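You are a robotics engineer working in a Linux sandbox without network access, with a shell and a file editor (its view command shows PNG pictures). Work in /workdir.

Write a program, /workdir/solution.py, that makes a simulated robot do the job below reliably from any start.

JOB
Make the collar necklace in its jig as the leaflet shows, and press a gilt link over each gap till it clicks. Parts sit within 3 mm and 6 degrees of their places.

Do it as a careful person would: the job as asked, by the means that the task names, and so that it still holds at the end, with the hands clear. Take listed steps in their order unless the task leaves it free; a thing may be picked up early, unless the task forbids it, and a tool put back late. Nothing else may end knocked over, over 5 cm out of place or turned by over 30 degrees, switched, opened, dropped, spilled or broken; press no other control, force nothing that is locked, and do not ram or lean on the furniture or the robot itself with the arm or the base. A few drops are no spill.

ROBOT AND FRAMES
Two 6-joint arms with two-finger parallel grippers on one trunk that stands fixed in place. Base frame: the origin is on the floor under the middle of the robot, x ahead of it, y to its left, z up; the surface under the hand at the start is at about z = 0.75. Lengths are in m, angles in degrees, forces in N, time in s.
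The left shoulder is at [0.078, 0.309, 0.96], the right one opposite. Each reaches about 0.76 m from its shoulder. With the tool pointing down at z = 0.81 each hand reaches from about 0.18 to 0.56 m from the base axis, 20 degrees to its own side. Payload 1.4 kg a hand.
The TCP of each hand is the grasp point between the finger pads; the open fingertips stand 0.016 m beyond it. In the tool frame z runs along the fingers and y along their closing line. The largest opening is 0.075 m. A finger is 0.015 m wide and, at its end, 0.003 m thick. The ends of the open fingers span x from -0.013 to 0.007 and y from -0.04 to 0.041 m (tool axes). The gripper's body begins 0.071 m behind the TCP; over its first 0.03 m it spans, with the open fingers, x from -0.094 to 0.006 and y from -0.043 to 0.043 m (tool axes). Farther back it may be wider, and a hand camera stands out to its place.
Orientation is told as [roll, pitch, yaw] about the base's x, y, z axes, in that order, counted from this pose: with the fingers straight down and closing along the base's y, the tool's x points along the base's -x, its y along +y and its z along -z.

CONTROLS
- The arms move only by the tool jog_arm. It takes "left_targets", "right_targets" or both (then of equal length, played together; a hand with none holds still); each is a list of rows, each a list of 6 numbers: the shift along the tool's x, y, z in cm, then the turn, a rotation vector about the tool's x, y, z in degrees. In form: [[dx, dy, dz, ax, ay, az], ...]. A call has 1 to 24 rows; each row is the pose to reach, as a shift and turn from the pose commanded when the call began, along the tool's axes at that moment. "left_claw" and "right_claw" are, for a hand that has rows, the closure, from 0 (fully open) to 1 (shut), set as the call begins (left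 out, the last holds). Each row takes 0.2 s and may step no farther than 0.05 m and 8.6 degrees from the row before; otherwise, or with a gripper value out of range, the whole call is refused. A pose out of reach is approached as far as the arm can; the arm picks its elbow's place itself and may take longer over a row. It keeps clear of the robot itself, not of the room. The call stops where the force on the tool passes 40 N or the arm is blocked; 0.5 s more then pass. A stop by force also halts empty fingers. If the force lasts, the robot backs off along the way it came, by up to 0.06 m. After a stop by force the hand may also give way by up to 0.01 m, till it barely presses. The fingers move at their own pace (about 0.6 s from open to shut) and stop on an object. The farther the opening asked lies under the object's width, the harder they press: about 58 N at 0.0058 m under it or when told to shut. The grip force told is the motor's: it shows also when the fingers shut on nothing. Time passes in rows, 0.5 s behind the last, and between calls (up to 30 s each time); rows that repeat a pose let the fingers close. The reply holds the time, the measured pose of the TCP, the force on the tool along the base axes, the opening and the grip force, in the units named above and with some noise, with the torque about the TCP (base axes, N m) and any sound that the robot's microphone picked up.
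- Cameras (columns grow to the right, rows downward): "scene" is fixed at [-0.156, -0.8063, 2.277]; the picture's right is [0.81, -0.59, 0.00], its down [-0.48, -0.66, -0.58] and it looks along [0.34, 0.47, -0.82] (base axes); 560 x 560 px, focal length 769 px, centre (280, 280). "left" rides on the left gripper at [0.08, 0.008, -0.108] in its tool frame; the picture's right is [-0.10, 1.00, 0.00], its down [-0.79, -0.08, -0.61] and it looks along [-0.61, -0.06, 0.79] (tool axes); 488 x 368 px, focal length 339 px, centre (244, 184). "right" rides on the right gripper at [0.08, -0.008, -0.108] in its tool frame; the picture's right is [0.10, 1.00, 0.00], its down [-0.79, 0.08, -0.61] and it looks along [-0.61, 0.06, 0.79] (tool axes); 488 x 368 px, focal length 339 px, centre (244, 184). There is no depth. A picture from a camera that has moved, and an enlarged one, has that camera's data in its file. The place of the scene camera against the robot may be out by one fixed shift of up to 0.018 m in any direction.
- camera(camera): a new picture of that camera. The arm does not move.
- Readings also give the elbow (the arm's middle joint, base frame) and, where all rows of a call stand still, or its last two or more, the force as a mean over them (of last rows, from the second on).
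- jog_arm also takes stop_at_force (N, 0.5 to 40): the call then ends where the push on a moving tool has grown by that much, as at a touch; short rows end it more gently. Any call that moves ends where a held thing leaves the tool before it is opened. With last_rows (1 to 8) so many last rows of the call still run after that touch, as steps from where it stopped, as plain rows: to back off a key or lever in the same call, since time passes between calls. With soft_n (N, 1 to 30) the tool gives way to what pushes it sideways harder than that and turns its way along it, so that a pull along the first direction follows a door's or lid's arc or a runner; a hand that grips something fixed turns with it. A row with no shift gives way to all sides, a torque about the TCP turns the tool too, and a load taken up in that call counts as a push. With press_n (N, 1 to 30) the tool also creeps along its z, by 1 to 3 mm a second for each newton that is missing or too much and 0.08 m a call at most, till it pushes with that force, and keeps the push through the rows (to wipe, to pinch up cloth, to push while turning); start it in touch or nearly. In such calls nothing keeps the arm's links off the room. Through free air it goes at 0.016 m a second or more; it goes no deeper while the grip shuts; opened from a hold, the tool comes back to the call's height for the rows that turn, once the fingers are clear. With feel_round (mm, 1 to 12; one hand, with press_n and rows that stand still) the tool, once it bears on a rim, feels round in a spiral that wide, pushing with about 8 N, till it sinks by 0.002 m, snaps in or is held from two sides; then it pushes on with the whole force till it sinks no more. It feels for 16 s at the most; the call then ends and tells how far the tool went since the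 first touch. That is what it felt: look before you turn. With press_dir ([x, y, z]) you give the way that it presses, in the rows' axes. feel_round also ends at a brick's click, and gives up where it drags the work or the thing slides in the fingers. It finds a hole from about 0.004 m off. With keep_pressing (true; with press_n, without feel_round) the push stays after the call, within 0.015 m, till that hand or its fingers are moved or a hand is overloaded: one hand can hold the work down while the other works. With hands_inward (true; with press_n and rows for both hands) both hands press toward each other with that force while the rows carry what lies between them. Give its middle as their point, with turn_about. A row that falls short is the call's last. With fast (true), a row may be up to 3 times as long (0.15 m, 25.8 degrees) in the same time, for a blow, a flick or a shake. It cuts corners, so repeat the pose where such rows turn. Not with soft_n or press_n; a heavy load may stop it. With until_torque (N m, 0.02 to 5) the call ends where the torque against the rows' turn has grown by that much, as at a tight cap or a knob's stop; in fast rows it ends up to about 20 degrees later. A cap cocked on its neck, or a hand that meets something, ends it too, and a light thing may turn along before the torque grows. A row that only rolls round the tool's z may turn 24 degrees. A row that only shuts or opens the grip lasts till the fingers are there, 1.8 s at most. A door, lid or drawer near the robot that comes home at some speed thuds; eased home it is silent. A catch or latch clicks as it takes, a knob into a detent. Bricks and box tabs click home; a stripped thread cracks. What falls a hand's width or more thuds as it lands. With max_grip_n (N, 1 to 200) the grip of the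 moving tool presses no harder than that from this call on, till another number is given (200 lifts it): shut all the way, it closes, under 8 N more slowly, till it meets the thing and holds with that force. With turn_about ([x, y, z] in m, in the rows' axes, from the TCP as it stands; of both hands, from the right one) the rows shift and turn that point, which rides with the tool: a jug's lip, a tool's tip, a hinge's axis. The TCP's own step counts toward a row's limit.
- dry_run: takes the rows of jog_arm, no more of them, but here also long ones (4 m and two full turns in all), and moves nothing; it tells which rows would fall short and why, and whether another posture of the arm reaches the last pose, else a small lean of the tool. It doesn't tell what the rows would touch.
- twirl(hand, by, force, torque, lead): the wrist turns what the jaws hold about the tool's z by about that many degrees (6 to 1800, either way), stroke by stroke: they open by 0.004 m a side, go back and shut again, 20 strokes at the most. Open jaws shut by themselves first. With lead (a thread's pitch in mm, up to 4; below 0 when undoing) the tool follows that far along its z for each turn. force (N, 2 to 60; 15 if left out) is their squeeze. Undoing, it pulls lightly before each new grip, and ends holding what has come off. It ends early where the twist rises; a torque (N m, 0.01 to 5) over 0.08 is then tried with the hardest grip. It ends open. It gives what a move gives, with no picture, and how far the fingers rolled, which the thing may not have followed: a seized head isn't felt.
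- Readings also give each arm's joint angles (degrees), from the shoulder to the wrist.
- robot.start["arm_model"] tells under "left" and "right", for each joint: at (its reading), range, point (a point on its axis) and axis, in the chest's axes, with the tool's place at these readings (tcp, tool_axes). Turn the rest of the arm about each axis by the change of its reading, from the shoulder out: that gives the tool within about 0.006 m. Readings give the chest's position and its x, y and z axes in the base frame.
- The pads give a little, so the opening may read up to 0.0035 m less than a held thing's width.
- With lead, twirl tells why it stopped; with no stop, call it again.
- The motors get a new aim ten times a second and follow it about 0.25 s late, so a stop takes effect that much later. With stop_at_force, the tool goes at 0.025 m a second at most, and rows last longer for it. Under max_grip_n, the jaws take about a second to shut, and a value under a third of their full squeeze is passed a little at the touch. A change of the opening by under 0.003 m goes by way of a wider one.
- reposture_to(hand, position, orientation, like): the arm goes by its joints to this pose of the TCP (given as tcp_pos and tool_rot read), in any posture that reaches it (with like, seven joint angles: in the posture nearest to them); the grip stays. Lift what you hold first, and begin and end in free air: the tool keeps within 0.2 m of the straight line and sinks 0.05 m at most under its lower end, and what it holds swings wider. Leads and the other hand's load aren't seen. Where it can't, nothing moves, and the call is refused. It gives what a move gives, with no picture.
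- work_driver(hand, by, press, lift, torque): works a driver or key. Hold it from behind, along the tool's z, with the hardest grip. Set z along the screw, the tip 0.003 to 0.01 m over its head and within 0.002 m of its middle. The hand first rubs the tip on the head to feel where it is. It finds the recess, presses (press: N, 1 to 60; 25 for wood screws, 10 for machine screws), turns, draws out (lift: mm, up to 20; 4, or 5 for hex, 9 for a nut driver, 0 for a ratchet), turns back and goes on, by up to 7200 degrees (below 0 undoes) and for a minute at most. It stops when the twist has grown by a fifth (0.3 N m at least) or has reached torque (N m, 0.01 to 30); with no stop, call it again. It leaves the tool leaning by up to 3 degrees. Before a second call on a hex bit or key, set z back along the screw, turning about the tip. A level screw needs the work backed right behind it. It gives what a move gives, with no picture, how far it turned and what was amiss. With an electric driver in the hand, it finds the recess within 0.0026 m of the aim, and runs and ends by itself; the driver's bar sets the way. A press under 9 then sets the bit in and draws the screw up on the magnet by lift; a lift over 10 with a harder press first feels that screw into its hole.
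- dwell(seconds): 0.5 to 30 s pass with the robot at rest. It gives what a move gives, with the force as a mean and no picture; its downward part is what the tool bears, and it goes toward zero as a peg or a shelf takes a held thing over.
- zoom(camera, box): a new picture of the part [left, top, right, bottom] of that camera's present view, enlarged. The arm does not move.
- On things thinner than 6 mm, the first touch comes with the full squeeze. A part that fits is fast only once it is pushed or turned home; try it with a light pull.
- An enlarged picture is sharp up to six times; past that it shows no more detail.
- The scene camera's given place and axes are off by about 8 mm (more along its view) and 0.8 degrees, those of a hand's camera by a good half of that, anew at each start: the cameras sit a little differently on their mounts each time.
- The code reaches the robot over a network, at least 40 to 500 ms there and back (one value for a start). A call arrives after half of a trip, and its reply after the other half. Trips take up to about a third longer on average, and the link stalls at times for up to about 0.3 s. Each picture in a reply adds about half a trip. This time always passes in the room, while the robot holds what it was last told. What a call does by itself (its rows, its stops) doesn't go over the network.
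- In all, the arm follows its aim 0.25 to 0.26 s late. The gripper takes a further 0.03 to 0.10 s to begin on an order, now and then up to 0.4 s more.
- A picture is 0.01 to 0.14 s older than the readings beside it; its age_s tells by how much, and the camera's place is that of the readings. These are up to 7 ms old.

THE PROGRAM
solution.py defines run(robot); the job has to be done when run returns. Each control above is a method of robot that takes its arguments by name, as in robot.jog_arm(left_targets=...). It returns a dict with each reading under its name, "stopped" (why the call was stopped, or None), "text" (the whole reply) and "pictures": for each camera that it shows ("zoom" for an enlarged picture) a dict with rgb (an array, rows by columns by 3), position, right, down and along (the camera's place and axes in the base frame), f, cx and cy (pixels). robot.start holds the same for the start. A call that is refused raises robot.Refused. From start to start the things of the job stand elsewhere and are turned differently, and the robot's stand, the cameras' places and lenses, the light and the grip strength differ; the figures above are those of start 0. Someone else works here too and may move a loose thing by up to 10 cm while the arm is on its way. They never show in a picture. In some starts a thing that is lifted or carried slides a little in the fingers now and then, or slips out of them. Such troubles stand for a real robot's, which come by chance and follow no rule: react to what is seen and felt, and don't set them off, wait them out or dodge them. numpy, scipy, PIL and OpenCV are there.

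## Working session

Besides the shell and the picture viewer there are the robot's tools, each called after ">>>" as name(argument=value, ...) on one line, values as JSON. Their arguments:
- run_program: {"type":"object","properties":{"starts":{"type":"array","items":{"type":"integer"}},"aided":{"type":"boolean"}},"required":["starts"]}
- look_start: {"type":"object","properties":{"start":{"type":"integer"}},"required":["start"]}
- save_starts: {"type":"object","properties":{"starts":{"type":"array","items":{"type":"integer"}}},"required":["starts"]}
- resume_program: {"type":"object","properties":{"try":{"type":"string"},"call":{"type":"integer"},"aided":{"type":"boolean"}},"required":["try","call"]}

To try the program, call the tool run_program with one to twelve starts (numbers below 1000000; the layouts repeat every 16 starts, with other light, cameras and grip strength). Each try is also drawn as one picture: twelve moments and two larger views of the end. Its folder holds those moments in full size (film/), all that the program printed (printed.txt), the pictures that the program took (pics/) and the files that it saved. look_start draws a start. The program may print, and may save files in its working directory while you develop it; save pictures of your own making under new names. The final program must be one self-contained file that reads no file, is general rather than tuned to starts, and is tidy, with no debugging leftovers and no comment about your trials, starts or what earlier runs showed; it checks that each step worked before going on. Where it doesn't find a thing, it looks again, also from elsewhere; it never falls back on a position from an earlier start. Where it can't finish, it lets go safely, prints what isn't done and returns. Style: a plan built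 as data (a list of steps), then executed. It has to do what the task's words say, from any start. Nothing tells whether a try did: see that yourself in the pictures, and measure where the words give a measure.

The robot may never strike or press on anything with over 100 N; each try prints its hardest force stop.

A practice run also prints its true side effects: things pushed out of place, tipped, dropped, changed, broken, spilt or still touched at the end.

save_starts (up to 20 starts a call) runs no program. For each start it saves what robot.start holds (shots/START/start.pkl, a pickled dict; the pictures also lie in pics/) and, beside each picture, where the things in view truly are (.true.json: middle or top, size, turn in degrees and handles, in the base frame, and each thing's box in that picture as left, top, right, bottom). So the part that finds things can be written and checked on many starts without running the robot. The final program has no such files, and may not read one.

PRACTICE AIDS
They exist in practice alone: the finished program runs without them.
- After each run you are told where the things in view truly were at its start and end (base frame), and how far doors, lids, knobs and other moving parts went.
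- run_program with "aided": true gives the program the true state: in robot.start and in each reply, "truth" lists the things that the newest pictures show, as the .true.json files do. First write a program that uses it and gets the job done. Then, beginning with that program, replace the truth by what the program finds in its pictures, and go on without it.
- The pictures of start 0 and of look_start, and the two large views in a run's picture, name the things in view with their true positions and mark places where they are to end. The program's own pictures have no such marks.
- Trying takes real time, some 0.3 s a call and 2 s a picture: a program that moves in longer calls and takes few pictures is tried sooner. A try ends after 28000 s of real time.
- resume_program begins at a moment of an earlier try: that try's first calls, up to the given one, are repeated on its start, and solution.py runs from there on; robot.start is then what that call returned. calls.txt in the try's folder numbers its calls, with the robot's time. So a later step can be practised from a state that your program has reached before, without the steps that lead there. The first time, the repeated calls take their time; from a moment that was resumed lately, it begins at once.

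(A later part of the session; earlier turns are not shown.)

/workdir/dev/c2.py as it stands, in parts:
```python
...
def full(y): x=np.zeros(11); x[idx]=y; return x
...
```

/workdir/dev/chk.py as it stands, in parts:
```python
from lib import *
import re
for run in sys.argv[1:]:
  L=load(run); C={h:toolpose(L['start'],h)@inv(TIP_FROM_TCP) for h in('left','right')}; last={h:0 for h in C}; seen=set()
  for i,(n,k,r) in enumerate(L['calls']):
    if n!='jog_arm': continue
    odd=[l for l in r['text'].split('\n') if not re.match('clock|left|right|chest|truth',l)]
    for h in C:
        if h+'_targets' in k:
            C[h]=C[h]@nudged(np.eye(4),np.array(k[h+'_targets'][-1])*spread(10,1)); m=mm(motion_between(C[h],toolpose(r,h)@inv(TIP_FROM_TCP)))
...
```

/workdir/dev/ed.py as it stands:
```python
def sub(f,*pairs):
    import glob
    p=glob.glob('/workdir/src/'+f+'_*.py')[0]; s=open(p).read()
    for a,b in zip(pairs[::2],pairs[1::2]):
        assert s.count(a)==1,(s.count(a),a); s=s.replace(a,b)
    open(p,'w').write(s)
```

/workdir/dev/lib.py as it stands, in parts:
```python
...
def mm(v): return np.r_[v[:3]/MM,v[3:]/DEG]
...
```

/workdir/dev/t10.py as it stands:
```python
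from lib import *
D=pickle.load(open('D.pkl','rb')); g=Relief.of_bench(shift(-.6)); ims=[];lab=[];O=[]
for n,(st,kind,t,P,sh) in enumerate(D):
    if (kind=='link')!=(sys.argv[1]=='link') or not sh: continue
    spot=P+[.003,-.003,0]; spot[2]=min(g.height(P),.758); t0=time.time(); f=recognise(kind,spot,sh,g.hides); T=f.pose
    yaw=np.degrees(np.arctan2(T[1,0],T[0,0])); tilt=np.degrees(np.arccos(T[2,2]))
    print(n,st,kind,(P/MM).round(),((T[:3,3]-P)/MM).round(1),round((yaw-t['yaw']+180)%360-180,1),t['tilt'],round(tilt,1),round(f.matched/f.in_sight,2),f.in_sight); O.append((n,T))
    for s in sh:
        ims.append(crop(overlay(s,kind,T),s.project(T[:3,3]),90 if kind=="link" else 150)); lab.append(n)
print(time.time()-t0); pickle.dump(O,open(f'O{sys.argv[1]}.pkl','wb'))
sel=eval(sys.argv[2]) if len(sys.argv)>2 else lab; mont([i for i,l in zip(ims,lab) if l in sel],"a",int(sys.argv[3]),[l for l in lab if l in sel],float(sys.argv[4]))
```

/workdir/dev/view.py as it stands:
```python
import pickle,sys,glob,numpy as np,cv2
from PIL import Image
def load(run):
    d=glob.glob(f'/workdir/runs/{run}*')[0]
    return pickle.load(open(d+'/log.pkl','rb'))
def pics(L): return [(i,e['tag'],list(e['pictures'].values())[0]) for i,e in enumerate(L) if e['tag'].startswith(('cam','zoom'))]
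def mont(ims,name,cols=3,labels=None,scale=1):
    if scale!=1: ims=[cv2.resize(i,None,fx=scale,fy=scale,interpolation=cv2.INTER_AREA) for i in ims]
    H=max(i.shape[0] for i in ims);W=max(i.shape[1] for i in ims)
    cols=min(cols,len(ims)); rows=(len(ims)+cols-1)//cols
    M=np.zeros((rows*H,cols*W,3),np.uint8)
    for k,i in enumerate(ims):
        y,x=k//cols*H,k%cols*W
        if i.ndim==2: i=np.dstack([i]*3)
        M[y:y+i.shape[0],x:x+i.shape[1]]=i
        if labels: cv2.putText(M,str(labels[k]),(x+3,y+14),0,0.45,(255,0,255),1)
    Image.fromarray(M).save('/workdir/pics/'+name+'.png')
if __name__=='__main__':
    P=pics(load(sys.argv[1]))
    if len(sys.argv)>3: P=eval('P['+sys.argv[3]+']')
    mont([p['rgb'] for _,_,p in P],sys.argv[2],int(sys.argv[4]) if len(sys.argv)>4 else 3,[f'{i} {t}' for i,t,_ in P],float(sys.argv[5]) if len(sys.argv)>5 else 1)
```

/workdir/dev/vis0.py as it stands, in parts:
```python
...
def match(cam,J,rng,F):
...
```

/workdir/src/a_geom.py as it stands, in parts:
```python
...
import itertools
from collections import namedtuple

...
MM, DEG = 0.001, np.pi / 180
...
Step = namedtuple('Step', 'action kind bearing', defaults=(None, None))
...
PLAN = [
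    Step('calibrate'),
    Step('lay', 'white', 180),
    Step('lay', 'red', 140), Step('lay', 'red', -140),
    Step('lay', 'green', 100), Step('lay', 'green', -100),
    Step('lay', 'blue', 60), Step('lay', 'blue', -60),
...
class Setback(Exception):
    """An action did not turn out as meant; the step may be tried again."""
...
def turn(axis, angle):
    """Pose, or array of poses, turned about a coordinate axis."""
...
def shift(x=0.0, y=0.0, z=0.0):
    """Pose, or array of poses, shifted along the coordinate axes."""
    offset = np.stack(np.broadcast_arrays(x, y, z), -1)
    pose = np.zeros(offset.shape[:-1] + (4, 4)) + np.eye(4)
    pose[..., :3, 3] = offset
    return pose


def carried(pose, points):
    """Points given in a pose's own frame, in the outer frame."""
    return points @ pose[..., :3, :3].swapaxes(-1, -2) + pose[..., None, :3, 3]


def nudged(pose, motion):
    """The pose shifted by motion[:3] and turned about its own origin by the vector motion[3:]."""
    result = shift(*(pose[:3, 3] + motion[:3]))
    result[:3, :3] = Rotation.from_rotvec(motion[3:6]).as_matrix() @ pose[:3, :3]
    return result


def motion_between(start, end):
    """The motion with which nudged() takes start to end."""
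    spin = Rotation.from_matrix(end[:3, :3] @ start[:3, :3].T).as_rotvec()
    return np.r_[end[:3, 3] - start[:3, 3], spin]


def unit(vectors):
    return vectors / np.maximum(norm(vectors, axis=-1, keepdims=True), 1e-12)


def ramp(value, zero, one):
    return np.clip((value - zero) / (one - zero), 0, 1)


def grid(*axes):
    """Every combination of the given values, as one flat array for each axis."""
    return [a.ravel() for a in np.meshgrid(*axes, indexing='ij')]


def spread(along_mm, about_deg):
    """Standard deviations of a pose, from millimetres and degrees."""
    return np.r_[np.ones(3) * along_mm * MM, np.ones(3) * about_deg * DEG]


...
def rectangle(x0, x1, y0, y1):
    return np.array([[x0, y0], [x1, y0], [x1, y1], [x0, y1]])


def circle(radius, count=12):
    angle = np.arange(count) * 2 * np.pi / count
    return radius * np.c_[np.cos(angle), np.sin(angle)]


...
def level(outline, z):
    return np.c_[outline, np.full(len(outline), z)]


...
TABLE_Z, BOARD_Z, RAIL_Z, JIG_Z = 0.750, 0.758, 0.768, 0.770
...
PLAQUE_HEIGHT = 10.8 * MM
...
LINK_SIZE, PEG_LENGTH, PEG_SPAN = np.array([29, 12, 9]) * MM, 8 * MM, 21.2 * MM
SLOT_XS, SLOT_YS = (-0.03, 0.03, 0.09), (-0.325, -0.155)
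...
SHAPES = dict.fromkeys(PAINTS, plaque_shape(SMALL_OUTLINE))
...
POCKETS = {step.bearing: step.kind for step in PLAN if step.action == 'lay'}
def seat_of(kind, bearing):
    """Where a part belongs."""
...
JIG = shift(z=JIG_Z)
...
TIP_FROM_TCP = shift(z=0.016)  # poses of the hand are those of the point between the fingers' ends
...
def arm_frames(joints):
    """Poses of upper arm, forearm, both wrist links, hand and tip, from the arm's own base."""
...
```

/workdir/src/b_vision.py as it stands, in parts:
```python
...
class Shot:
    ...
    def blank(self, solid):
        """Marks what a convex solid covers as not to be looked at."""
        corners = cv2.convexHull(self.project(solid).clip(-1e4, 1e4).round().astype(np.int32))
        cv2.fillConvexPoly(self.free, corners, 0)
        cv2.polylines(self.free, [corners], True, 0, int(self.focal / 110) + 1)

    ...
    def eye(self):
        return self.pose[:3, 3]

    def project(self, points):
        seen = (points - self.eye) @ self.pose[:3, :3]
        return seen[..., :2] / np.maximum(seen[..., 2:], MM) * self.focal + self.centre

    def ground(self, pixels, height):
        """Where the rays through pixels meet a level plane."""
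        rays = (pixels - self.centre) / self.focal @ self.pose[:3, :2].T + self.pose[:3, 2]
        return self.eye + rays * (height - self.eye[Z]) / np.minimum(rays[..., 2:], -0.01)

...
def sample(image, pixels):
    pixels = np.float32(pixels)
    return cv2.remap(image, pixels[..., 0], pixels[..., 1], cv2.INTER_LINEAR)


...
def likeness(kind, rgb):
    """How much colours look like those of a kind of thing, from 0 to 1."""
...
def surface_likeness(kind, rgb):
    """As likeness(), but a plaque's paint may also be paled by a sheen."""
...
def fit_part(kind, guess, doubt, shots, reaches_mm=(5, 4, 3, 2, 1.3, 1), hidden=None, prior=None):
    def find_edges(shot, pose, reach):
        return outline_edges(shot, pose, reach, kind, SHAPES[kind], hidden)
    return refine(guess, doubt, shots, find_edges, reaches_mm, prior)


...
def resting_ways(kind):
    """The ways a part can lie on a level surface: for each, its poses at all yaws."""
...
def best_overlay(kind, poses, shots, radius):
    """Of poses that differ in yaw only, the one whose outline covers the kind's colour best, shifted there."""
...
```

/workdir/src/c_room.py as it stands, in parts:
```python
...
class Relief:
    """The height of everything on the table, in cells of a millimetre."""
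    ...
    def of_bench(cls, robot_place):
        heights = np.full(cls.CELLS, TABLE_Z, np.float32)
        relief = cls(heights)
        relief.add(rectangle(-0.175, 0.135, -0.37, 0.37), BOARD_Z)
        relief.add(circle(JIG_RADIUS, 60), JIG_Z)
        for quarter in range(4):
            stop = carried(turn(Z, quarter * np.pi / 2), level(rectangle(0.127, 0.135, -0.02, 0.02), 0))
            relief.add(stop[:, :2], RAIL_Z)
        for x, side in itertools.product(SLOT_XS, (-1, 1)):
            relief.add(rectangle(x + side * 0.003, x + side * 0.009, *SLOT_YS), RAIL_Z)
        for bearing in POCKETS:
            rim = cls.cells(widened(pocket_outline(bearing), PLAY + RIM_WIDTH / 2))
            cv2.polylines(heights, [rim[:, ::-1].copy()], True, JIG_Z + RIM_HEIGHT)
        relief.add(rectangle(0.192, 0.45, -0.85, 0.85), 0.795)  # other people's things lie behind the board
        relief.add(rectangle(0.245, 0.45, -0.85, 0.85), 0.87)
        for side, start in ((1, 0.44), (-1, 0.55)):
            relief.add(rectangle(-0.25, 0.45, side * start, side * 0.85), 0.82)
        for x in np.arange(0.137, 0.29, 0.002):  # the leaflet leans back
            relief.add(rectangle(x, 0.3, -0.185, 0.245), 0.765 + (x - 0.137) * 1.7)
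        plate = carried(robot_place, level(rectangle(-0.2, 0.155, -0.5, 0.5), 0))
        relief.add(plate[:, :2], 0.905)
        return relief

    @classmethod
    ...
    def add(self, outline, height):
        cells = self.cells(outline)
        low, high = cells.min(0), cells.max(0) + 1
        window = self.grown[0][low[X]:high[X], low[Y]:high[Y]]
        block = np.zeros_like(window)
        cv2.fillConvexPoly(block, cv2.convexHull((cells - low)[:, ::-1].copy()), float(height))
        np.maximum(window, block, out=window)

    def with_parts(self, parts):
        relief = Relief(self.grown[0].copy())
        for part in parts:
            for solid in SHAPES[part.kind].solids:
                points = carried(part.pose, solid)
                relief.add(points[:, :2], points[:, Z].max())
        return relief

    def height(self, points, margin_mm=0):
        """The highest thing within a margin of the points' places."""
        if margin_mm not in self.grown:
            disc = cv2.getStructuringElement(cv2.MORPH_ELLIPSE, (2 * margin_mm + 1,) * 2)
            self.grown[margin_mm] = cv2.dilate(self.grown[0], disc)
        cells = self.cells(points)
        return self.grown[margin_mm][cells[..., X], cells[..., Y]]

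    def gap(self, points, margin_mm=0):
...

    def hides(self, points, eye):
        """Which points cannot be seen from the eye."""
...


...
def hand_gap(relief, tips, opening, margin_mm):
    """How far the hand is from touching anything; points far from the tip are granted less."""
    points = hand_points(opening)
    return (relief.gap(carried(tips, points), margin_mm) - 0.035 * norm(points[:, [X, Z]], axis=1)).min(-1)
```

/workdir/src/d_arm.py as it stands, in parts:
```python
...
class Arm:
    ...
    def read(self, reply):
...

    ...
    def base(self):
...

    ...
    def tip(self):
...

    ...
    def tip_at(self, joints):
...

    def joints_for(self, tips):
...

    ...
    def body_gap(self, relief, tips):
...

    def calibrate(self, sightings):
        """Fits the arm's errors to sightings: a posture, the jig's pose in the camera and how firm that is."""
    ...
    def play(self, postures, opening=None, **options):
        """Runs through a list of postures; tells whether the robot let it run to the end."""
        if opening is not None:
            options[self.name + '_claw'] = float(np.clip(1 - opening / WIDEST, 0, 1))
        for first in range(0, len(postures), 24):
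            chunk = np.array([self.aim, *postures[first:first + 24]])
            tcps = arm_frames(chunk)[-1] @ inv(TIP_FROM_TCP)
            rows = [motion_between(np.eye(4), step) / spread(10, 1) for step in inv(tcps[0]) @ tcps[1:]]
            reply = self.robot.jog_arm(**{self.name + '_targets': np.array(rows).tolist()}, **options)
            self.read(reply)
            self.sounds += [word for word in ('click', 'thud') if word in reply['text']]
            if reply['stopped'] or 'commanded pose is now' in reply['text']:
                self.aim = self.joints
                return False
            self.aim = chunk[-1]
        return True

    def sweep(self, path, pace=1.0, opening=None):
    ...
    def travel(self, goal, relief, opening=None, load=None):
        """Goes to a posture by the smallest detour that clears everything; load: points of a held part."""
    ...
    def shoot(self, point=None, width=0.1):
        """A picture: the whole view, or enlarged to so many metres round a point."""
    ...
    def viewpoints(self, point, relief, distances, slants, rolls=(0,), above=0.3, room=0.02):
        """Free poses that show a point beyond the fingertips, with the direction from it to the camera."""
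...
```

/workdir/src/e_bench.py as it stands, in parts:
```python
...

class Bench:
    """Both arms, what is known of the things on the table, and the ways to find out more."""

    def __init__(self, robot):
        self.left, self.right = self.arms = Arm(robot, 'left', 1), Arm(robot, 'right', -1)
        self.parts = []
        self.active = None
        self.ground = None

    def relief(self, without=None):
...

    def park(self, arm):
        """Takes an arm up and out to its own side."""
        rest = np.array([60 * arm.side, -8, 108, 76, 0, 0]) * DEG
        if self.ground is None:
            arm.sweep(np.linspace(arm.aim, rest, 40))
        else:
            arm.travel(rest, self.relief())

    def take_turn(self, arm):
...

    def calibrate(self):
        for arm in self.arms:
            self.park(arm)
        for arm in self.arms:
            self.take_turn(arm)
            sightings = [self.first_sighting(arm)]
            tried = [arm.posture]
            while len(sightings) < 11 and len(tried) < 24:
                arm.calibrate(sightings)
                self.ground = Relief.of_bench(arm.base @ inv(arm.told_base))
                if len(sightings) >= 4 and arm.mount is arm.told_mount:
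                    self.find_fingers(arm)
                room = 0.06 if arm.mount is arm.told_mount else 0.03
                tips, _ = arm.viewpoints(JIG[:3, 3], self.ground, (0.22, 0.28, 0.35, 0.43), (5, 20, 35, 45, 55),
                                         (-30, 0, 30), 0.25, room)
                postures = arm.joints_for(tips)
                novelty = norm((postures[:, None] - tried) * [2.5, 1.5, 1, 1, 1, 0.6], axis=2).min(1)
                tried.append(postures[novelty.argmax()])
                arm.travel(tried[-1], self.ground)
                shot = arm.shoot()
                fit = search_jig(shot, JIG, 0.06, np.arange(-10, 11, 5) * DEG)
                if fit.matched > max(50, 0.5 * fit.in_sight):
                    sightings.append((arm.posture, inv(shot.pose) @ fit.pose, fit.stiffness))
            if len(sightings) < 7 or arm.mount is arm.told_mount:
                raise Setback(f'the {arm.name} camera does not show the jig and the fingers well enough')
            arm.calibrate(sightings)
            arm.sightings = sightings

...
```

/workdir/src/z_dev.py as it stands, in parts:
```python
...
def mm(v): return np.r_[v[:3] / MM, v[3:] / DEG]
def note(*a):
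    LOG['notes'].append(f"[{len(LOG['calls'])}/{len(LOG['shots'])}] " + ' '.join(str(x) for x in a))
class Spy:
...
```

View /workdir/pics/a.png

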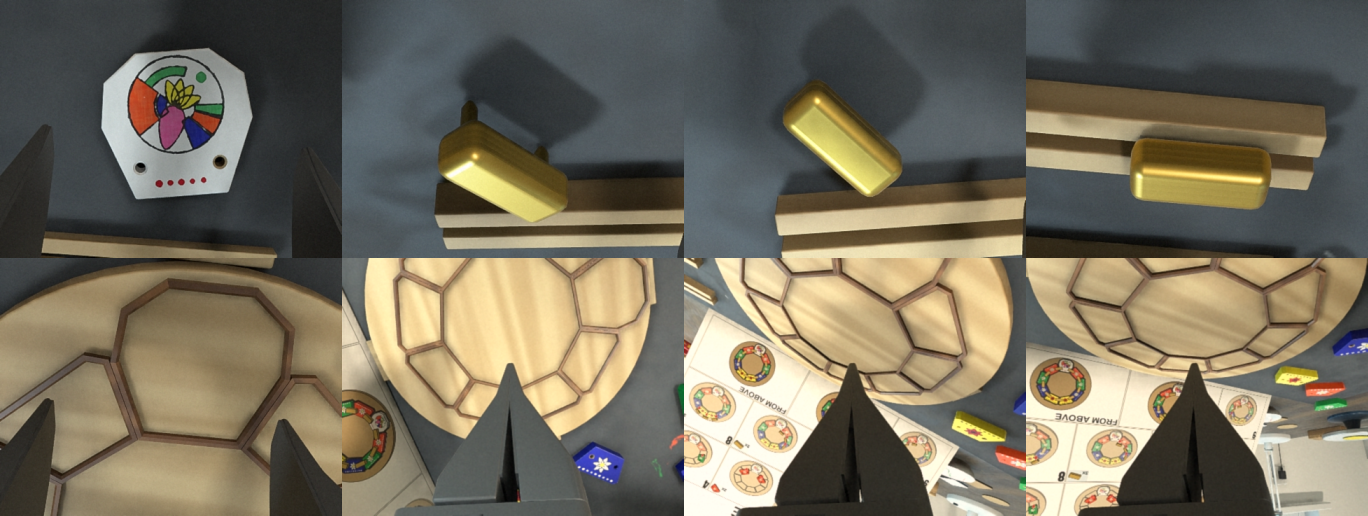

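```bash
cd /workdir/dev && python3 - <<'E'
from ed import sub
sub('a',"""    Step('calibrate'),
""","""    Step('calibrate'),
    Step('survey'),
""")
sub('b','''def merit(fit):
    return fit.matched - 0.5 * fit.in_sight


def recognise(kind, spot, shots, hidden, radius=0.012):
    """The pose of a part that lies near a spot of a surface, whichever way up."""
    doubt = spread(8, 10) if len(shots) > 1 else spread(np.array([8, 8, 1]), np.array([2, 2, 10]))
    guesses = [best_overlay(kind, shift(*spot) @ poses, shots, radius) for poses in resting_ways(kind)]
    best = max((fit_part(kind, guess, doubt, shots, hidden=hidden) for guess in guesses), key=merit)
    if len(shots) > 1 and best.matched < 0.85 * best.in_sight:  # it may lean on something
        leaning = [nudged(best.pose, np.r_[0, 0, 0, way, 0]) for way in circle(14 * DEG, 4)]
        best = max([best] + [fit_part(kind, guess, doubt, shots, hidden=hidden) for guess in leaning], key=merit)
    return best
''','''def recognise(kind, spot, shots, relief):
    """The pose of a part that lies near a spot of a surface, whichever way up."""
    def fitted(guess):
        return fit_part(kind, guess, spread(8, 10), shots, hidden=relief.hides)

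    def merit(fit):
        points = carried(fit.pose, np.vstack(SHAPES[kind].solids))
        sunk = (relief.height(points[:, None] + level(circle(3 * MM, 6), 0)).min(1) - points[:, Z]).max()
        afloat = relief.gap(points, 3).min()
        return fit.matched - 0.5 * fit.in_sight - 30 * ramp(sunk, 2 * MM, 7 * MM) - 10 * ramp(afloat, 3 * MM, 8 * MM)

    fits = [fitted(best_overlay(kind, shift(*spot) @ poses, shots)) for poses in resting_ways(kind)]
    fits += [fitted(nudged(fit.pose, np.r_[0, 0, 0, lean, 0])) for fit in fits for lean in circle(14 * DEG, 4)]
    return max(fits, key=merit)


def colour_share(kind, pose, shot, hidden):
    """How much of a part's middle shows its colour in a shot; None where it is out of sight."""
    size = SHAPES[kind].size
    points = carried(pose, level(circle(0.42, 24) * size[:2], 0 if kind == 'link' else size[Z] / 2))
    pixels = shot.project(points)[None]
    seen = (sample(shot.free, pixels)[0] > 0.99) & ~hidden(points, shot.eye)
    return surface_likeness(kind, sample(shot.rgb, pixels))[0, seen].mean() if seen.mean() > 0.7 else None


def likely_spots(kind, shots):
    """Places where the shots show a patch of a part's colour and size, the likeliest first."""
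    cell = 2 * MM
    xs, ys = np.arange(-0.26, 0.26, cell), np.arange(-0.58, 0.58, cell)
    plane = level(np.array(grid(xs, ys)).T, RAIL_Z).reshape(len(xs), len(ys), 3)
    blur = np.sqrt(SHAPES[kind].size[:2].prod()) / cell / 3
    total, views = 0, 0
    for shot in shots:
        pixels = shot.project(plane).clip(-1e4, 1e4)
        patches = sample(np.float32(likeness(kind, shot.rgb) * shot.free), pixels)
        total += (cv2.GaussianBlur(patches, (0, 0), blur) - 1.2 * cv2.GaussianBlur(patches, (0, 0), 2.5 * blur)).clip(0)
        views += sample(shot.free, pixels)
    scores = np.float32(total / np.maximum(cv2.GaussianBlur(views, (0, 0), blur), 1))
    peaks = (scores == cv2.dilate(scores, np.ones((11, 11), np.uint8))) & (scores > 0.08)
    note('spots', kind, sorted(zip(scores[peaks].round(2).tolist(), (plane[peaks][:, :2] / MM).round().tolist()))[::-1][:12])
    return plane[peaks][np.argsort(-scores[peaks])]
''','''def best_overlay(kind, poses, shots, radius):''','''def best_overlay(kind, poses, shots):''',
'''    ticks = np.arange(-radius, radius + 1e-6, 1.5 * MM)
    rises = np.arange(-9, 13, 3) * MM if len(shots) > 1 else [0]
    moves = np.array(grid(ticks, ticks, rises)).T
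''','''    moves = np.array(grid(np.arange(-18, 19, 1.5), np.arange(-18, 19, 1.5), np.arange(-9, 13, 3))).T * MM
''',
'''# matched: how many of the model's edge points the pictures bear out, of so many in sight.
Fit = namedtuple('Fit', 'pose matched in_sight stiffness')
''','''

class Fit(namedtuple('Fit', 'pose matched in_sight stiffness')):
    """A pose, with how many of the model's edge points the pictures bear out, of so many in sight."""

    @property
    def share(self):
        return self.matched / max(self.in_sight, 25)
''')
E
sed -i 's/recognise(kind,spot,sh,g.hides)/recognise(kind,spot,sh,g)/; s/round(f.matched\/f.in_sight,2)/round(f.share,2)/' t10.py; python3 t10.py link "[44,61,58]" 6 1 | awk '{print $1,$(NF-3),$(NF-2),$(NF-1),$NF}' 2>/dev/null | tr '\n' ';'; python3 t10.py plaque "[53,8,39]" 6 0.7; cat > t12.py <<'E'
from lib import *
L=load('009_start17'); print(type(L),[(e['tag']) for e in L][:40])
E
python3 t12.py
```

```text
9 0 0.7 0.93 132;10 0 1.2 0.96 132;11 90 94.3 0.87 150;12 0 3.2 0.97 124;13 0 2.9 0.97 130;14 99 100.0 0.9 149;15 90 85.9 0.9 150;23 0 85.7 0.82 50;24 0 1.6 0.85 107;25 0 174.6 0.82 62;26 180 90.0 0.0 0;27 0 90.0 0.55 15;28 0 0.0 0.0 0;29 0 1.8 0.97 111;30 180 176.3 0.86 107;40 169 171.6 0.89 75;41 13 11.5 0.92 139;42 90 92.1 0.92 143;43 0 6.0 0.91 130;44 180 179.5 0.88 134;45 0 5.2 0.93 131;46 0 0.5 0.84 128;56 180 176.7 0.99 150;57 0 5.5 0.88 138;58 0 6.6 0.65 139;59 0 0.7 0.96 127;60 0 1.0 0.9 132;61 180 174.4 0.73 133;62 0 1.5 0.92 131;0 17 red [-44. 366. 763.] [-1.2  1.4  3. ] -0.6 0 1.3 0.83 319
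1 17 green [106. 362. 763.] [0.7 1.5 1.7] 0.5 0 0.3 0.98 352
2 17 blue [-167.  212.  763.] [-0.7  1.4  1. ] 0.4 0 1.7 0.9 311
3 17 yellow [ 46. 186. 763.] [0.3 0.7 1.4] 0.4 0 0.9 0.97 337
4 17 yellow [-156.  323.  763.] [0.  2.  1.6] -0.1 0 0.9 0.99 334
5 17 blue [-56. 174. 763.] [-0.4  0.7  1.4] -0.3 0 1.7 0.96 343
6 17 green [-171.  135.  763.] [-0.6  1.7  1.1] 0.4 0 1.0 0.94 308
7 17 red [ 60. 271. 763.] [0.2 1.1 2.1] -0.4 0 1.6 0.97 319
8 17 white [-143. -289.  763.] [-0.9  0.5  0.9] -0.3 0 0.9 0.95 370
16 18 green [ 86. 190. 763.] [0.6 1.5 2.3] -0.1 0 1.3 0.95 314
17 18 blue [-80. 278. 763.] [-0.4  2.   2. ] 0.3 0 1.7 0.95 318
18 18 yellow [ 31. 277. 763.] [-0.5  1.3  1.5] 0.2 0 1.0 0.98 329
19 18 yellow [-50. 190. 763.] [-0.5  1.7  1.7] -0.0 0 0.9 0.99 314
20 18 blue [ 33. 379. 762.] [0.1 2.3 0.9] 0.4 12 11.6 0.94 280
21 18 red [126. 347. 763.] [-0.5  1.6  2.6] 0.3 0 0.6 1.0 296
22 18 white [-103. -260.  763.] [-0.5  0.4  3.2] -110.7 0 5.3 0.77 88
31 23 red [-70. 271. 763.] [-1.4  1.9  2.4] -0.4 0 2.3 0.93 325
32 23 green [ 86. 190. 763.] [-1.7  1.6  1.3] 0.3 0 1.5 0.91 343
33 23 blue [-149.  356.  763.] [-0.7  2.3  4.1] -1.4 0 2.4 0.83 339
34 23 yellow [-23. 185. 763.] [-0.2  1.1  1.3] 0.2 0 1.2 0.98 340
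35 23 yellow [-75. 386. 761.] [-0.1  2.7  1.2] -0.2 11 9.0 0.86 306
36 23 blue [  9. 374. 762.] [-0.4  2.2  1.2] 0.3 22 21.3 0.98 273
37 23 green [-118.  190.  763.] [-0.9  0.9  2.4] -0.3 0 0.5 0.96 316
38 23 red [ 62. 321. 763.] [-0.5  1.6  1.5] -0.3 0 1.5 0.99 326
39 23 white [-155. -236.  763.] [-2.7 -1.9  1.7] -0.1 0 1.0 0.78 353
47 30 red [-89. 178. 763.] [-1.9  0.9  1.4] -0.2 0 1.1 0.96 309
48 30 green [ 86. 190. 763.] [0.1 0.1 0.9] 0.2 0 1.0 1.0 343
49 30 blue [-34. 389. 755.] [-0.4  0.5  0.9] 0.3 0 0.8 0.82 285
50 30 yellow [ 13. 176. 763.] [-0.7 -0.3  1.4] 0.5 0 0.5 0.98 318
51 30 yellow [-118.  297.  763.] [-1.5  0.   0.8] -0.1 0 1.2 0.99 292
52 30 blue [-180.  144.  762.] [-1.6  0.8 -0.1] 0.1 22 20.1 0.87 302
53 30 green [-170.  342.  763.] [-2.5  1.2  1.9] 0.8 0 3.5 0.78 328
54 30 red [117. 281. 763.] [-0.2  0.   1.8] 0.1 0 1.4 0.99 348
55 30 white [ -90. -203.  763.] [-1.7 -0.8  2.6] -0.4 0 2.8 0.64 376
0.4494800567626953
<class 'list'> ['start', 'go', 'go', 'cam ', 'go', 'cam left', 'go', 'cam left', 'go', 'cam left', 'go', 'cam left', 'go', 'go', 'cam right', 'go', 'cam right', 'zoom right ', 'zoom right ', 'go', 'cam right', 'zoom right ', 'zoom right ', 'go', 'cam right', 'go', 'zoom right leaflet']
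```

```bash
cd /workdir/dev && python3 - <<'E'
from ed import sub
sub('c','''        plate = carried(robot_place, level(rectangle(-0.2, 0.155, -0.5, 0.5), 0))
        relief.add(plate[:, :2], 0.905)
        return relief
''','''        for outline, height in ((rectangle(-0.2, 0.155, -0.5, 0.5), 0.905), (circle(0.13), 1.6),
                                (circle(0.09) + [0.06, 0.3], 1.1), (circle(0.09) + [0.06, -0.3], 1.1)):
            relief.add(carried(robot_place, level(outline, 0))[:, :2], height)
        return relief
''','''    def with_parts(self, parts):
        relief = Relief(self.grown[0].copy())
''','''    def with_parts(self, parts, floor=0.0):
        relief = Relief(self.grown[0].clip(floor))
''','''    return (relief.gap(carried(tips, points), margin_mm) - 0.035 * norm(points[:, [X, Z]], axis=1)).min(-1)
''','''    return (relief.gap(carried(tips, points), margin_mm) - 0.035 * norm(points[:, [X, Z]], axis=1)).min(-1)


# ------------------------------------------------------------------------------------------- grasps

# tip: the hand's pose in the part's frame; width: what the jaws close on; cost: how poor a hold it is.
Grasps = namedtuple('Grasps', 'tip width cost')


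def grasps_across(frame, width, pitches, cost):
    """Grasps that close along a frame's y at its origin; a negative pitch lowers the camera's side."""
    pad_spots = np.array([(0, 3, 0), (3.5, 2, 0.1), (-3, 2, 0.1), (2, 3.5, 0), (4, 1, 1)])  # x and depth in mm, cost
    flip, pitch, spot = grid((0, np.pi), pitches, range(len(pad_spots)))
    across, depth, extra = pad_spots[spot].T
    tips = frame @ turn(Z, flip) @ turn(Y, np.pi + pitch * DEG) @ shift(-across * MM, 0, depth * MM)
    return Grasps(tips, np.full(len(tips), width), cost + extra)


def grasps_of(kind):
    shape = SHAPES[kind]
    if kind == 'link':
        round_about = np.arange(-180, 180, 5)
        families = [grasps_across(turn(Z, np.pi / 2), shape.size[X], round_about, 0),
                    grasps_across(np.eye(4), shape.size[Y], round_about[::2], 1.5),
                    grasps_across(turn(X, np.pi / 2), shape.size[Z], (-10, 0, 10, 170, 180, 190), 2)]
    else:
        pitches, corner = np.arange(-50, 40, 10), shape.top[shape.top[:, X].argmax()]
        families = [grasps_across(shift(x * MM, 0, 2 * MM), shape.size[Y], pitches, abs(x) / 10) for x in (0, -7, 7)]
        families.append(grasps_across(shift(0, corner[Y], MM) @ turn(Z, np.pi / 2), shape.size[X], pitches, 4))
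    return Grasps(*(np.concatenate(column) for column in zip(*families)))


GRASPS = {kind: grasps_of(kind) for kind in SHAPES}
''')
sub('d','''            if reply['stopped'] or 'commanded pose is now' in reply['text']:
                self.aim = self.joints
                return False
            self.aim = chunk[-1]
        return True
''','''            note_reply(self, reply)
            if reply['stopped'] or 'commanded pose is now' in reply['text']:
                self.aim = self.joints
                return False
            self.aim = chunk[-1]
            if 'out of reach' in reply['text'] or abs(self.aim - self.joints).max() > 5 * DEG:
                self.take_up_aim()
                return False
        return True

    def take_up_aim(self):
        """Makes the arm's present pose its commanded one."""
        self.aim = self.joints
        tcp = self.told_base @ arm_frames(self.aim)[-1] @ inv(TIP_FROM_TCP) @ turn(Y, np.pi)
        angles = Rotation.from_matrix(tcp[:3, :3]).as_euler('xyz', degrees=True)
        self.read(self.robot.reposture_to(hand=self.name, position=tcp[:3, 3].tolist(), orientation=angles.tolist()))
''')
s=open('/workdir/src/d_arm.py').read().replace('note_reply(self, reply)','note(reply, self)'); open('/workdir/src/d_arm.py','w').write(s)
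sub('z','''def note(*a):
''','''import re
def note(*a):
    if isinstance(a[0], dict):
        odd = [l for l in a[0]['text'].split('\\n') if not re.match('clock|left_|right_|chest|truth', l)]
        if not odd and not a[0]['stopped']: return
        a = ('REPLY', a[0]['stopped'], odd, a[1].force, 'aim-joints', (a[1].aim - a[1].joints) / DEG)
''')
sub('e','''            arm.calibrate(sightings)
            arm.sightings = sightings
''','''            arm.calibrate(sightings)
            note(arm.name, mm(arm.errors.base), arm.errors.joints / DEG, np.std([mm(motion_between(JIG, arm.tip_at(q) @ arm.camera_mount @ K)) for q, K, _ in sightings], 0))
''','''class Bench:
''','''class Part:
    """A plaque or link that has been found; bearing is that of its seat, once it sits there."""

    def __init__(self, kind, pose):
        self.kind, self.pose, self.bearing = kind, pose, None


KIT = Counter(step.kind for step in PLAN if step.kind)
OVERLOOKS = [[(-0.08, -0.2), (0.08, -0.24), (0.08, -0.38), (-0.08, -0.36), (-0.07, 0.2), (0.06, 0.3), (-0.07, 0.36)],
             [(0, 0.45), (0.15, 0.3), (0.05, 0.15), (-0.15, 0), (0.03, 0), (0.15, -0.25), (0, -0.48)]]
LEAFLET = np.array([(x, y, z) for x, z in ((0.137, 0.76), (0.29, 1.02)) for y in (-0.185, 0.245)])


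class Bench:
''','''    def park(self, arm):
''','''    def airspace(self):
        """The relief, raised to the height of any part that has not been found."""
        return self.ground.with_parts(self.parts, floor=BOARD_Z + 0.02)

    def park(self, arm):
''','''            arm.travel(rest, self.relief())
''','''            arm.travel(rest, self.airspace())
''')
sub('a','from collections import namedtuple','from collections import Counter, namedtuple')
s=open('/workdir/src/e_bench.py').read().rstrip('\n')+'''

    # -- finding the parts

    def arm_near(self, point):
        """The arm that is best placed to look at a point, with the other one out of its way."""
        arm = min(self.arms, key=lambda a: norm((point - a.base[:3, 3])[:2]) - 0.1 * (a is self.active))
        self.take_turn(arm)
        return arm

    def go_look(self, arm, point, distances, slant, unlike=None):
        """Brings the camera to look at a point at about a slant, if asked from another side than an earlier shot."""
        airspace = self.airspace()
        tips, views = arm.viewpoints(point, airspace, distances, (5, 15, 30, 45, 55), (-40, 0, 40), room=0.012)
        if not len(tips):
            raise Setback(f'the {arm.name} camera cannot be brought to look there')
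        postures = arm.joints_for(tips)
        cost = abs(np.arccos(unit(views)[:, Z]) / DEG - slant) / 15 + 15 * norm(views, axis=1)
        cost += 0.5 * norm(postures - arm.aim, axis=1) + 0.3 * abs(postures[:, 4:]).sum(1)
        cost += 5 * self.relief().hides(np.tile(point + [0, 0, 0.012], (len(views), 1)), point + views)
        if unlike is not None:
            cost += 6 * ramp(unit(views) @ unit(unlike.eye - point), 0.75, 1)
        arm.travel(postures[cost.argmin()], airspace, opening=0.0)

    def close_ups(self, point, width=0.14):
        """Two enlarged pictures of a place, from different sides."""
        arm, shots = self.arm_near(point), []
        for slant in (15, 45):
            self.go_look(arm, point, (0.2, 0.24, 0.28, 0.34), slant, *shots)
            shots.append(arm.shoot(point, width))
        return shots

    def discount_known(self, shots):
        """Forgets the loose parts that are no longer in their places, and blanks all others in the shots."""
        for part in list(self.parts):
            shares = [colour_share(part.kind, part.pose, shot, self.ground.hides) for shot in shots]
            if part.bearing is None and max((s for s in shares if s is not None), default=1) < 0.3:
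                note('gone', part.kind, part.pose[:3, 3] / MM, shares)
                self.parts.remove(part)
        for shot, part in itertools.product(shots, self.parts):
            for solid in SHAPES[part.kind].solids:
                shot.blank(carried(part.pose, solid))

    def examine(self, kind, point):
        """Looks closely for a part near a point, and adds it to the known ones."""
        shots = self.close_ups(point)
        self.discount_known(shots)
        relief = self.relief()
        spot = np.r_[point[:2], np.percentile(relief.height(point + level(circle(0.012), 0)), 30)]
        fit = recognise(kind, spot, shots, relief)
        note('examine', kind, (point / MM).round(), versus(kind, fit))
        if fit.share > 0.58 and fit.matched > 40:
            self.parts.append(Part(kind, fit.pose))

    def missing(self):
        return KIT - Counter(part.kind for part in self.parts)

    def search(self, places):
        """Looks over some places from high up, then closely at whatever may be a missing part."""
        shots = []
        for point in level(np.array(places), BOARD_Z):
            arm = self.arm_near(point)
            self.go_look(arm, point, (0.38, 0.44), 15)
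            shots.append(arm.shoot())
            shots[-1].blank(LEAFLET)
        self.discount_known(shots)
        leads = {kind: list(likely_spots(kind, shots)[:count + 3]) for kind, count in self.missing().items()}
        while best := [(kind, i) for kind in leads for i in range(min(self.missing()[kind], len(leads[kind])))]:
            kind, index = min(best, key=lambda lead: norm(leads[lead[0]][lead[1]] - self.active.tip[:3, 3]))
            self.examine(kind, leads[kind].pop(index))

    def survey(self):
        """Finds the parts whose places are not known."""
        for places in OVERLOOKS * 2:
            if self.missing():
                self.search(places)


'''
open('/workdir/src/e_bench.py','w').write(s)
open('/workdir/src/f_plan.py','w').write('''# ------------------------------------------------------------------------------------ choosing moves

# One pick and place: grasp is an index into GRASPS, spare what the jaws open beyond the part's
# width, and goal where the part is let go: its seat if final, else a place to take it anew from.
Move = namedtuple('Move', 'cost part arm grasp spare goal final')
SPARES = (14 * MM, 8 * MM)
RELEASE_SPARE = 6 * MM
HOVER = 0.032
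REGRASP_COST = 6


def access_costs(arm, kind, poses, relief, spare):
    """For each pose of a part and each grasp: how awkward the hand's place is; inf if it cannot be there."""
    grasps = GRASPS[kind]
    costs = np.full((len(poses), len(grasps.tip)), np.inf)
    for row, pose in zip(costs, poses):
        tips = pose @ grasps.tip
        index = np.flatnonzero((tips[:, Z, Z] < -0.45) & (abs(tips[:, Z, Y]) < 0.65))
        ease = np.minimum(arm.ease(tips[index]), arm.ease(shift(z=HOVER) @ tips[index]))
        index, ease = index[ease > 3 * DEG], ease[ease > 3 * DEG]
        row[index] = grasps.cost[index] / 2 + 1.5 * ramp(ease, 15 * DEG, 3 * DEG)
        for width in np.unique(grasps.width[index]):
            same = index[grasps.width[index] == width]
            tight, loose = (np.minimum(*(hand_gap(relief, tips[same], width + s, margin) for s in (0, spare)))
                            for margin in (1, 4))
            tight = np.minimum(tight, arm.body_gap(relief, tips[same]) - 0.01)
            row[same] += np.where(tight > 0.3 * MM, ramp(tight, 2 * MM, 0) + 1.5 * ramp(loose, 0, -2 * MM), np.inf)
    return costs


def seating_costs(arm, kind, seats, relief):
    """For each grasp: how awkward it makes the seating. A link is best held with its pegs in the camera's view."""
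    camera_side = (seats[:, None] @ GRASPS[kind].tip)[..., Z, X]
    lean = abs(np.arcsin(camera_side.clip(-1, 1)) / DEG + (22 if kind == 'link' else 5))
    return access_costs(arm, kind, seats, relief, RELEASE_SPARE) + (lean / 20) ** 2


def stopovers(kind, relief):
    """Free places to put a part down: the poses to let it go in, and those it comes to rest in."""
    spots = np.r_[[(0, 0)], np.array(grid((-0.14, -0.1, -0.06, 0, 0.06), (0.12, 0.18, 0.25, -0.12, -0.18, -0.25, -0.345))).T]
    floor = relief.height(spots)
    free = relief.height(spots, 26 if kind == 'link' else 42) < floor + MM
    places = shift(*spots.T, floor)[free & ((abs(floor - BOARD_Z) < MM) | (norm(spots, axis=1) == 0))]
    places = (places[:, None] @ turn(Z, np.arange(0, 360, 20) * DEG)).reshape(-1, 4, 4)
    if kind != 'link':
        flat = places @ shift(z=PLAQUE_HEIGHT / 2)
        return [(flat[None], flat, np.zeros(1))]
    leans = np.array([0, -12, 12, -22, 22])
    groups = [((places @ shift(z=LINK_SIZE[Y] / 2 + MM))[None] @ turn(X, (roll + leans[:, None]) * DEG),
               places @ shift(z=LINK_SIZE[Y] / 2) @ turn(X, roll * DEG), (leans / 15) ** 2) for roll in (90, -90)]
    x, y, yaw = grid(SLOT_XS, np.arange(SLOT_YS[0] + 0.02, SLOT_YS[1] - 0.019, 0.026), (90, -90))
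    slots = shift(x, y, RAIL_Z + LINK_SIZE[Z] / 2) @ turn(Z, yaw * DEG)
    slots = slots[relief.height(carried(slots, level(circle(0.01, 2), 0)), 12).max(1) < RAIL_Z + MM]
    leans = np.array([0, -8, 8, -16, 16])
    return groups + [((slots @ shift(z=3 * MM))[None] @ turn(X, leans[:, None] * DEG), slots, (leans / 10) ** 2)]


def direct_move(arms, part, seat, relief, penalties):
    """The cheapest way to take a part straight to its seat; also the costs of its two halves for each arm and grasp."""
    seats = seat @ turn(Z, [0, np.pi] if part.kind == 'link' else [0])
    picks = np.array([[access_costs(arm, part.kind, part.pose[None], relief, spare)[0] + rank for arm in arms]
                      for rank, spare in enumerate(SPARES)]) + penalties
    puts = np.array([seating_costs(arm, part.kind, seats, relief) for arm in arms]).swapaxes(0, 1)
    return cheapest_move(arms, part, picks, puts, seats, True), picks, puts.min(0)


def cheapest_move(arms, part, picks, puts, goals, final):
    total = picks.min(0) + puts.min(0)
    arm, grasp = np.unravel_index(total.argmin(), total.shape)
    return Move(total.min(), part, arms[arm], grasp, SPARES[picks[:, arm, grasp].argmin()],
                goals[puts[:, arm, grasp].argmin()], final)


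def next_move(arms, part, seat, relief, penalties):
    """The first move of the cheapest way to a part's seat, with up to four stopovers."""
    direct, picks, onward = direct_move(arms, part, seat, relief, penalties)
    if direct.cost < REGRASP_COST:
        return direct

    def costs(poses, spare):
        return np.stack([access_costs(arm, part.kind, poses, relief, spare) for arm in arms], 1).astype(np.float32)

    goals, puts, retakes = [], [], []
    for releases, rests, risks in stopovers(part.kind, relief):
        retake = costs(rests, SPARES[0])
        for poses, risk in zip(releases, risks):
            goals.append(poses)
            puts.append(costs(poses, RELEASE_SPARE) + risk + REGRASP_COST)
            retakes.append(retake)
    goals, puts, retakes = (np.concatenate(column) for column in (goals, puts, retakes))
    if not len(goals):
        return direct
    for _ in range(4):
        by_stopover = puts + (retakes + onward).min((1, 2), keepdims=True)
        onward = np.minimum(onward, by_stopover.min(0))
    return min(direct, cheapest_move(arms, part, picks, by_stopover, goals, False), key=lambda move: move.cost)


''')
E
cat >> lib.py <<'E'
def note(*a): pass
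def versus(*a): return ''
JS={0:(.461,0),1:(.461,-.05),2:(.361,-.1),3:(.511,0),4:(.461,-.1),5:(.511,0),6:(.411,0),7:(.511,-.05),8:(.461,.05),9:(.361,-.05),10:(.411,0),11:(.511,.05),12:(.461,.05),13:(.461,0),14:(.511,-.05)}
E
ls ../shots; python3 - <<'E'
import json,glob
for s in range(16):
    T={}
    for f in glob.glob(f'/workdir/shots/{s}/pics/*.true.json'):
        for t in json.load(open(f))['things']: T[(t['name'],tuple(t['centre']))]=t
    from collections import Counter
    print(s,dict(Counter(k[0] for k in T)),[t['centre'] for t in T.values() if 'jig' in t['name']],[t['tilt'] for t in T.values() if 'link' in t['name']])
E
```

```text
0
1
10
11
12
13
14
15
2
3
4
5
6
7
8
9
0 {'centre plaque': 1, 'painted plaque': 8, 'gilt link': 7} [] [6, 0, 180, 0, 0, 9, 0]
1 {'centre plaque': 1, 'painted plaque': 8, 'gilt link': 7} [] [0, 0, 90, 0, 0, 99, 90]
2 {'centre plaque': 1, 'painted plaque': 7, 'gilt link': 7, 'necklace jig': 1} [[0.361, -0.1, 0.765]] [0, 0, 180, 0, 0, 0, 180]
3 {'centre plaque': 1, 'painted plaque': 8, 'gilt link': 7} [] [0, 0, 0, 12, 180, 0, 0]
4 {'centre plaque': 1, 'painted plaque': 8, 'gilt link': 7} [] [0, 0, 180, 0, 0, 180, 0]
5 {'centre plaque': 1, 'painted plaque': 8, 'gilt link': 7} [] [0, 90, 180, 0, 0, 90, 0]
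6 {'centre plaque': 1, 'painted plaque': 8, 'gilt link': 7} [] [0, 180, 0, 0, 0, 0, 0]
7 {'centre plaque': 1, 'painted plaque': 8, 'gilt link': 7} [] [169, 13, 90, 0, 180, 0, 0]
8 {'centre plaque': 1, 'painted plaque': 8, 'gilt link': 7} [] [0, 0, 0, 180, 0, 180, 0]
9 {'centre plaque': 1, 'painted plaque': 4, 'gilt link': 9, 'necklace jig': 1, 'black project board': 1} [[0.361, -0.05, 0.765]] [0, 0, 0, 0, 0, 0, 0, 90, 0]
10 {'centre plaque': 1, 'painted plaque': 8, 'gilt link': 7} [] [0, 0, 0, 180, 0, 0, 0]
11 {'centre plaque': 1, 'painted plaque': 8, 'gilt link': 7} [] [5, 90, 0, 0, 0, 180, 0]
12 {'centre plaque': 1, 'painted plaque': 8, 'gilt link': 7} [] [90, 15, 0, 0, 0, 180, 0]
13 {'centre plaque': 1, 'painted plaque': 8, 'gilt link': 7} [] [90, 0, 0, 180, 0, 0, 0]
14 {'centre plaque': 1, 'painted plaque': 8, 'gilt link': 7} [] [180, 0, 0, 0, 0, 180, 0]
15 {'centre plaque': 1, 'painted plaque': 8, 'gilt link': 7} [] [0, 0, 180, 90, 0, 180, 0]
```

```bash
cd /workdir/dev && cat > t13.py <<'E'
from lib import *
import json
JS[15]=(.461,0)
class R: pass
def bench(s):
    r=R(); r.start=pickle.load(open(f'/workdir/shots/{s}/start.pkl','rb')); b=Bench(r); J=np.r_[JS[s],0]
    for a in b.arms: a.errors=a.errors._replace(base=np.r_[-J,0,0,0])
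    b.ground=Relief.of_bench(shift(*-J)); T={}
    for f in glob.glob(f'/workdir/shots/{s}/pics/*.true.json'):
        for t in json.load(open(f))['things']: T[(t['name'],tuple(t['centre']))]=t
    for t in T.values():
        P=shift(*(t['centre']-J))
        if 'plaque' in t['name']: b.parts.append(Part('white' if 'centre' in t['name'] else 'red',P@turn(Z,t['yaw']*DEG)))
        if 'link' in t['name']:
            roll=round(t['tilt']/90)*90; b.parts.append(Part('link',P@turn(Z,(t['yaw']-20*np.cos(roll*DEG))*DEG)@turn(X,roll*DEG)@shift(z=.0045*(roll!=90))))
    return b
def desc(m):
    tip=m.part.pose@GRASPS[m.part.kind].tip[m.grasp]; t2=m.goal@GRASPS[m.part.kind].tip[m.grasp]
    return f"{m.cost:.1f}{m.arm.name[0]}w{GRASPS[m.part.kind].width[m.grasp]/MM:.0f}p{np.arcsin(tip[2,0])/DEG:.0f}"+('' if m.final else f">{np.arcsin(t2[2,0])/DEG:.0f}@{m.goal[0,3]/MM:.0f},{m.goal[1,3]/MM:.0f}")
if __name__=='__main__':
  for s in eval(sys.argv[1]):
    b=bench(s); print('LAYOUT',s,JS[s])
    for p in list(b.parts):
        if p.kind=='link': continue
        t0=time.time(); print(p.kind,(p.pose[:2,3]/MM).round(),[desc(next_move(b.arms,p,seat_of(p.kind,k),b.relief(p),0)) for k in ((180,) if p.kind=='white' else (140,-140,20,-60))],round(time.time()-t0,1))
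    b.parts=[p for p in b.parts if p.kind=='link']+[Part(k,seat_of(k,a)) for a,k in POCKETS.items()]
    for p in b.parts[:-9]:
        t0=time.time(); print(p.kind,(p.pose[:2,3]/MM).round(),round(p.pose[2,2]),[desc(next_move(b.arms,p,seat_of(p.kind,k),b.relief(p),0)) for k in (160,40,-80)],round(time.time()-t0,1))
E
timeout 550 python3 t13.py "[7]" > /tmp/o1 & timeout 550 python3 t13.py "[2]" > /tmp/o2; wait; cat /tmp/o1 /tmp/o2
```

```text
LAYOUT 7 (0.511, -0.05)
white [-155. -236.] ['0.2rw57p-0'] 0.1
red [-70. 271.] ['0.3lw34p-10', '6.3lw34p-50>-50@-100,-180', '4.0lw34p-40', '6.9lw34p-50>-50@0,0'] 3.9
red [ 86. 190.] ['5.3lw60p-20', '10.3lw60p-40>-40@-100,-180', '14.1lw60p-40>-40@0,0', '15.9lw60p-40>-40@-100,-180'] 7.4
red [-149.  356.] ['0.2lw34p-0', '1.5lw34p-20', '10.0lw34p-0>-0@0,250', '5.6rw34p-50'] 2.1
red [-23. 185.] ['0.3lw34p-10', '6.3lw34p-40>-40@-100,-180', '4.0lw34p-40', '6.9lw34p-40>-40@0,0'] 4.5
red [-75. 386.] ['1.0lw34p-20', '6.4lw34p-40>-40@-100,-180', '4.2lw34p-40', '7.0lw34p-30>-30@0,0'] 3.9
red [  9. 374.] ['0.4lw34p-0', '1.6lw34p-20', '10.2lw34p-20>-20@0,250', '6.9lw34p-40>-40@0,0'] 4.1
red [-118.  190.] ['0.2lw34p-0', '1.5lw34p-20', '10.0lw34p-10>-10@-140,120', '6.8lw34p-20>-20@-140,120'] 8.6
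red [ 62. 321.] ['0.8lw34p-10', '6.3lw34p-40>-40@-100,-180', '4.0lw34p-40', '6.9lw34p-40>-40@0,0'] 3.7
link [ 188. -346.] -1 ['inflw29p0', 'inflw29p0', 'inflw29p0'] 116.0
link [ 100. -158.] 1 ['1.5rw29p-35', '1.5rw29p-35', '1.5rw29p-35'] 0.1
link [ 165. -236.] 0 ['13.9rw29p-40>-40@-140,120', '14.1rw29p-40>-40@-140,120', '13.9rw29p-40>-40@-140,120'] 88.3
link [-163. -142.] 1 ['0.3rw29p-20', '0.6rw29p-30', '0.3rw29p-20'] 0.1
link [ -73. -251.] -1 ['16.2rw29p-50>28@-140,-250', '16.4rw29p-50>28@-140,-250', '16.2rw29p-50>28@-140,-250'] 114.7
link [  -2. -384.] 1 ['0.5rw29p-15', '1.0rw29p-30', '0.6rw29p-20'] 0.2
link [-124. -348.] 1 ['0.3rw29p-20', '0.6rw29p-30', '0.3rw29p-20'] 0.2
LAYOUT 2 (0.361, -0.1)
white [-103. -260.] ['0.7rw57p10'] 0.1
red [ 86. 190.] ['0.2lw34p-0', '0.7lw34p-10', '2.5rw34p-20', '6.0rw60p-20'] 0.3
red [-80. 278.] ['0.2lw34p-0', '4.7rw60p-10', '6.2lw34p-0>-0@-140,120', '4.8rw60p-10'] 4.7
red [ 31. 277.] ['0.2lw34p-0', '0.7lw34p-10', '2.0rw34p-30', '2.0rw34p-30'] 0.2
red [-50. 190.] ['0.2lw34p-0', '0.2rw34p-10', '0.2rw34p-0', '4.5rw60p-0'] 0.3
red [ 33. 379.] ['0.2lw34p-0', '6.2lw34p-0>-0@-140,120', '0.8lw34p-20', '6.2lw34p-0>-0@-140,120'] 6.3
red [-182.   25.] ['inflw34p-50', 'inflw34p-50', 'inflw34p-50', 'inflw34p-50'] 12.5
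red [126. 347.] ['0.2lw34p-0', '0.7lw34p-10', '2.0lw34p-20', '6.2lw34p-0>-0@-140,120'] 3.5
link [ 154. -255.] 1 ['1.8rw12p-30', '0.6rw29p-30', '0.6rw29p-30'] 0.2
link [  51. -267.] 1 ['1.7rw29p-5', '0.6rw29p-15', '0.6rw29p-15'] 0.2
link [ -48. -399.] -1 ['18.8rw29p-40>28@0,0', '18.4rw29p-40>28@0,0', '18.4rw29p-40>28@0,0'] 141.6
link [  31. -354.] 1 ['0.8rw29p-5', '0.3rw29p-20', '0.3rw29p-20'] 0.1
link [-120. -324.] 1 ['0.8rw29p-5', '0.5rw29p-10', '0.5rw29p-10'] 0.1
link [ -89. -173.] 1 ['0.8rw29p-5', '0.5rw29p-10', '0.5rw29p-10'] 0.1
link [  -9. -184.] -1 ['inflw29p0', 'inflw29p0', 'inflw29p0'] 121.7
```

```bash
cd /workdir/dev && cat > t14.py <<'E'
from lib import *
ims=[]
for st in ('23','18'):
    L=load('009_start'+st); P=pics(L)
    ims+=[p['rgb'] for i,t,p in P if i in (3,16,20,24)]
mont(ims,'a',4,None,0.75)
E
python3 t14.py
```

```text
(no output)
```

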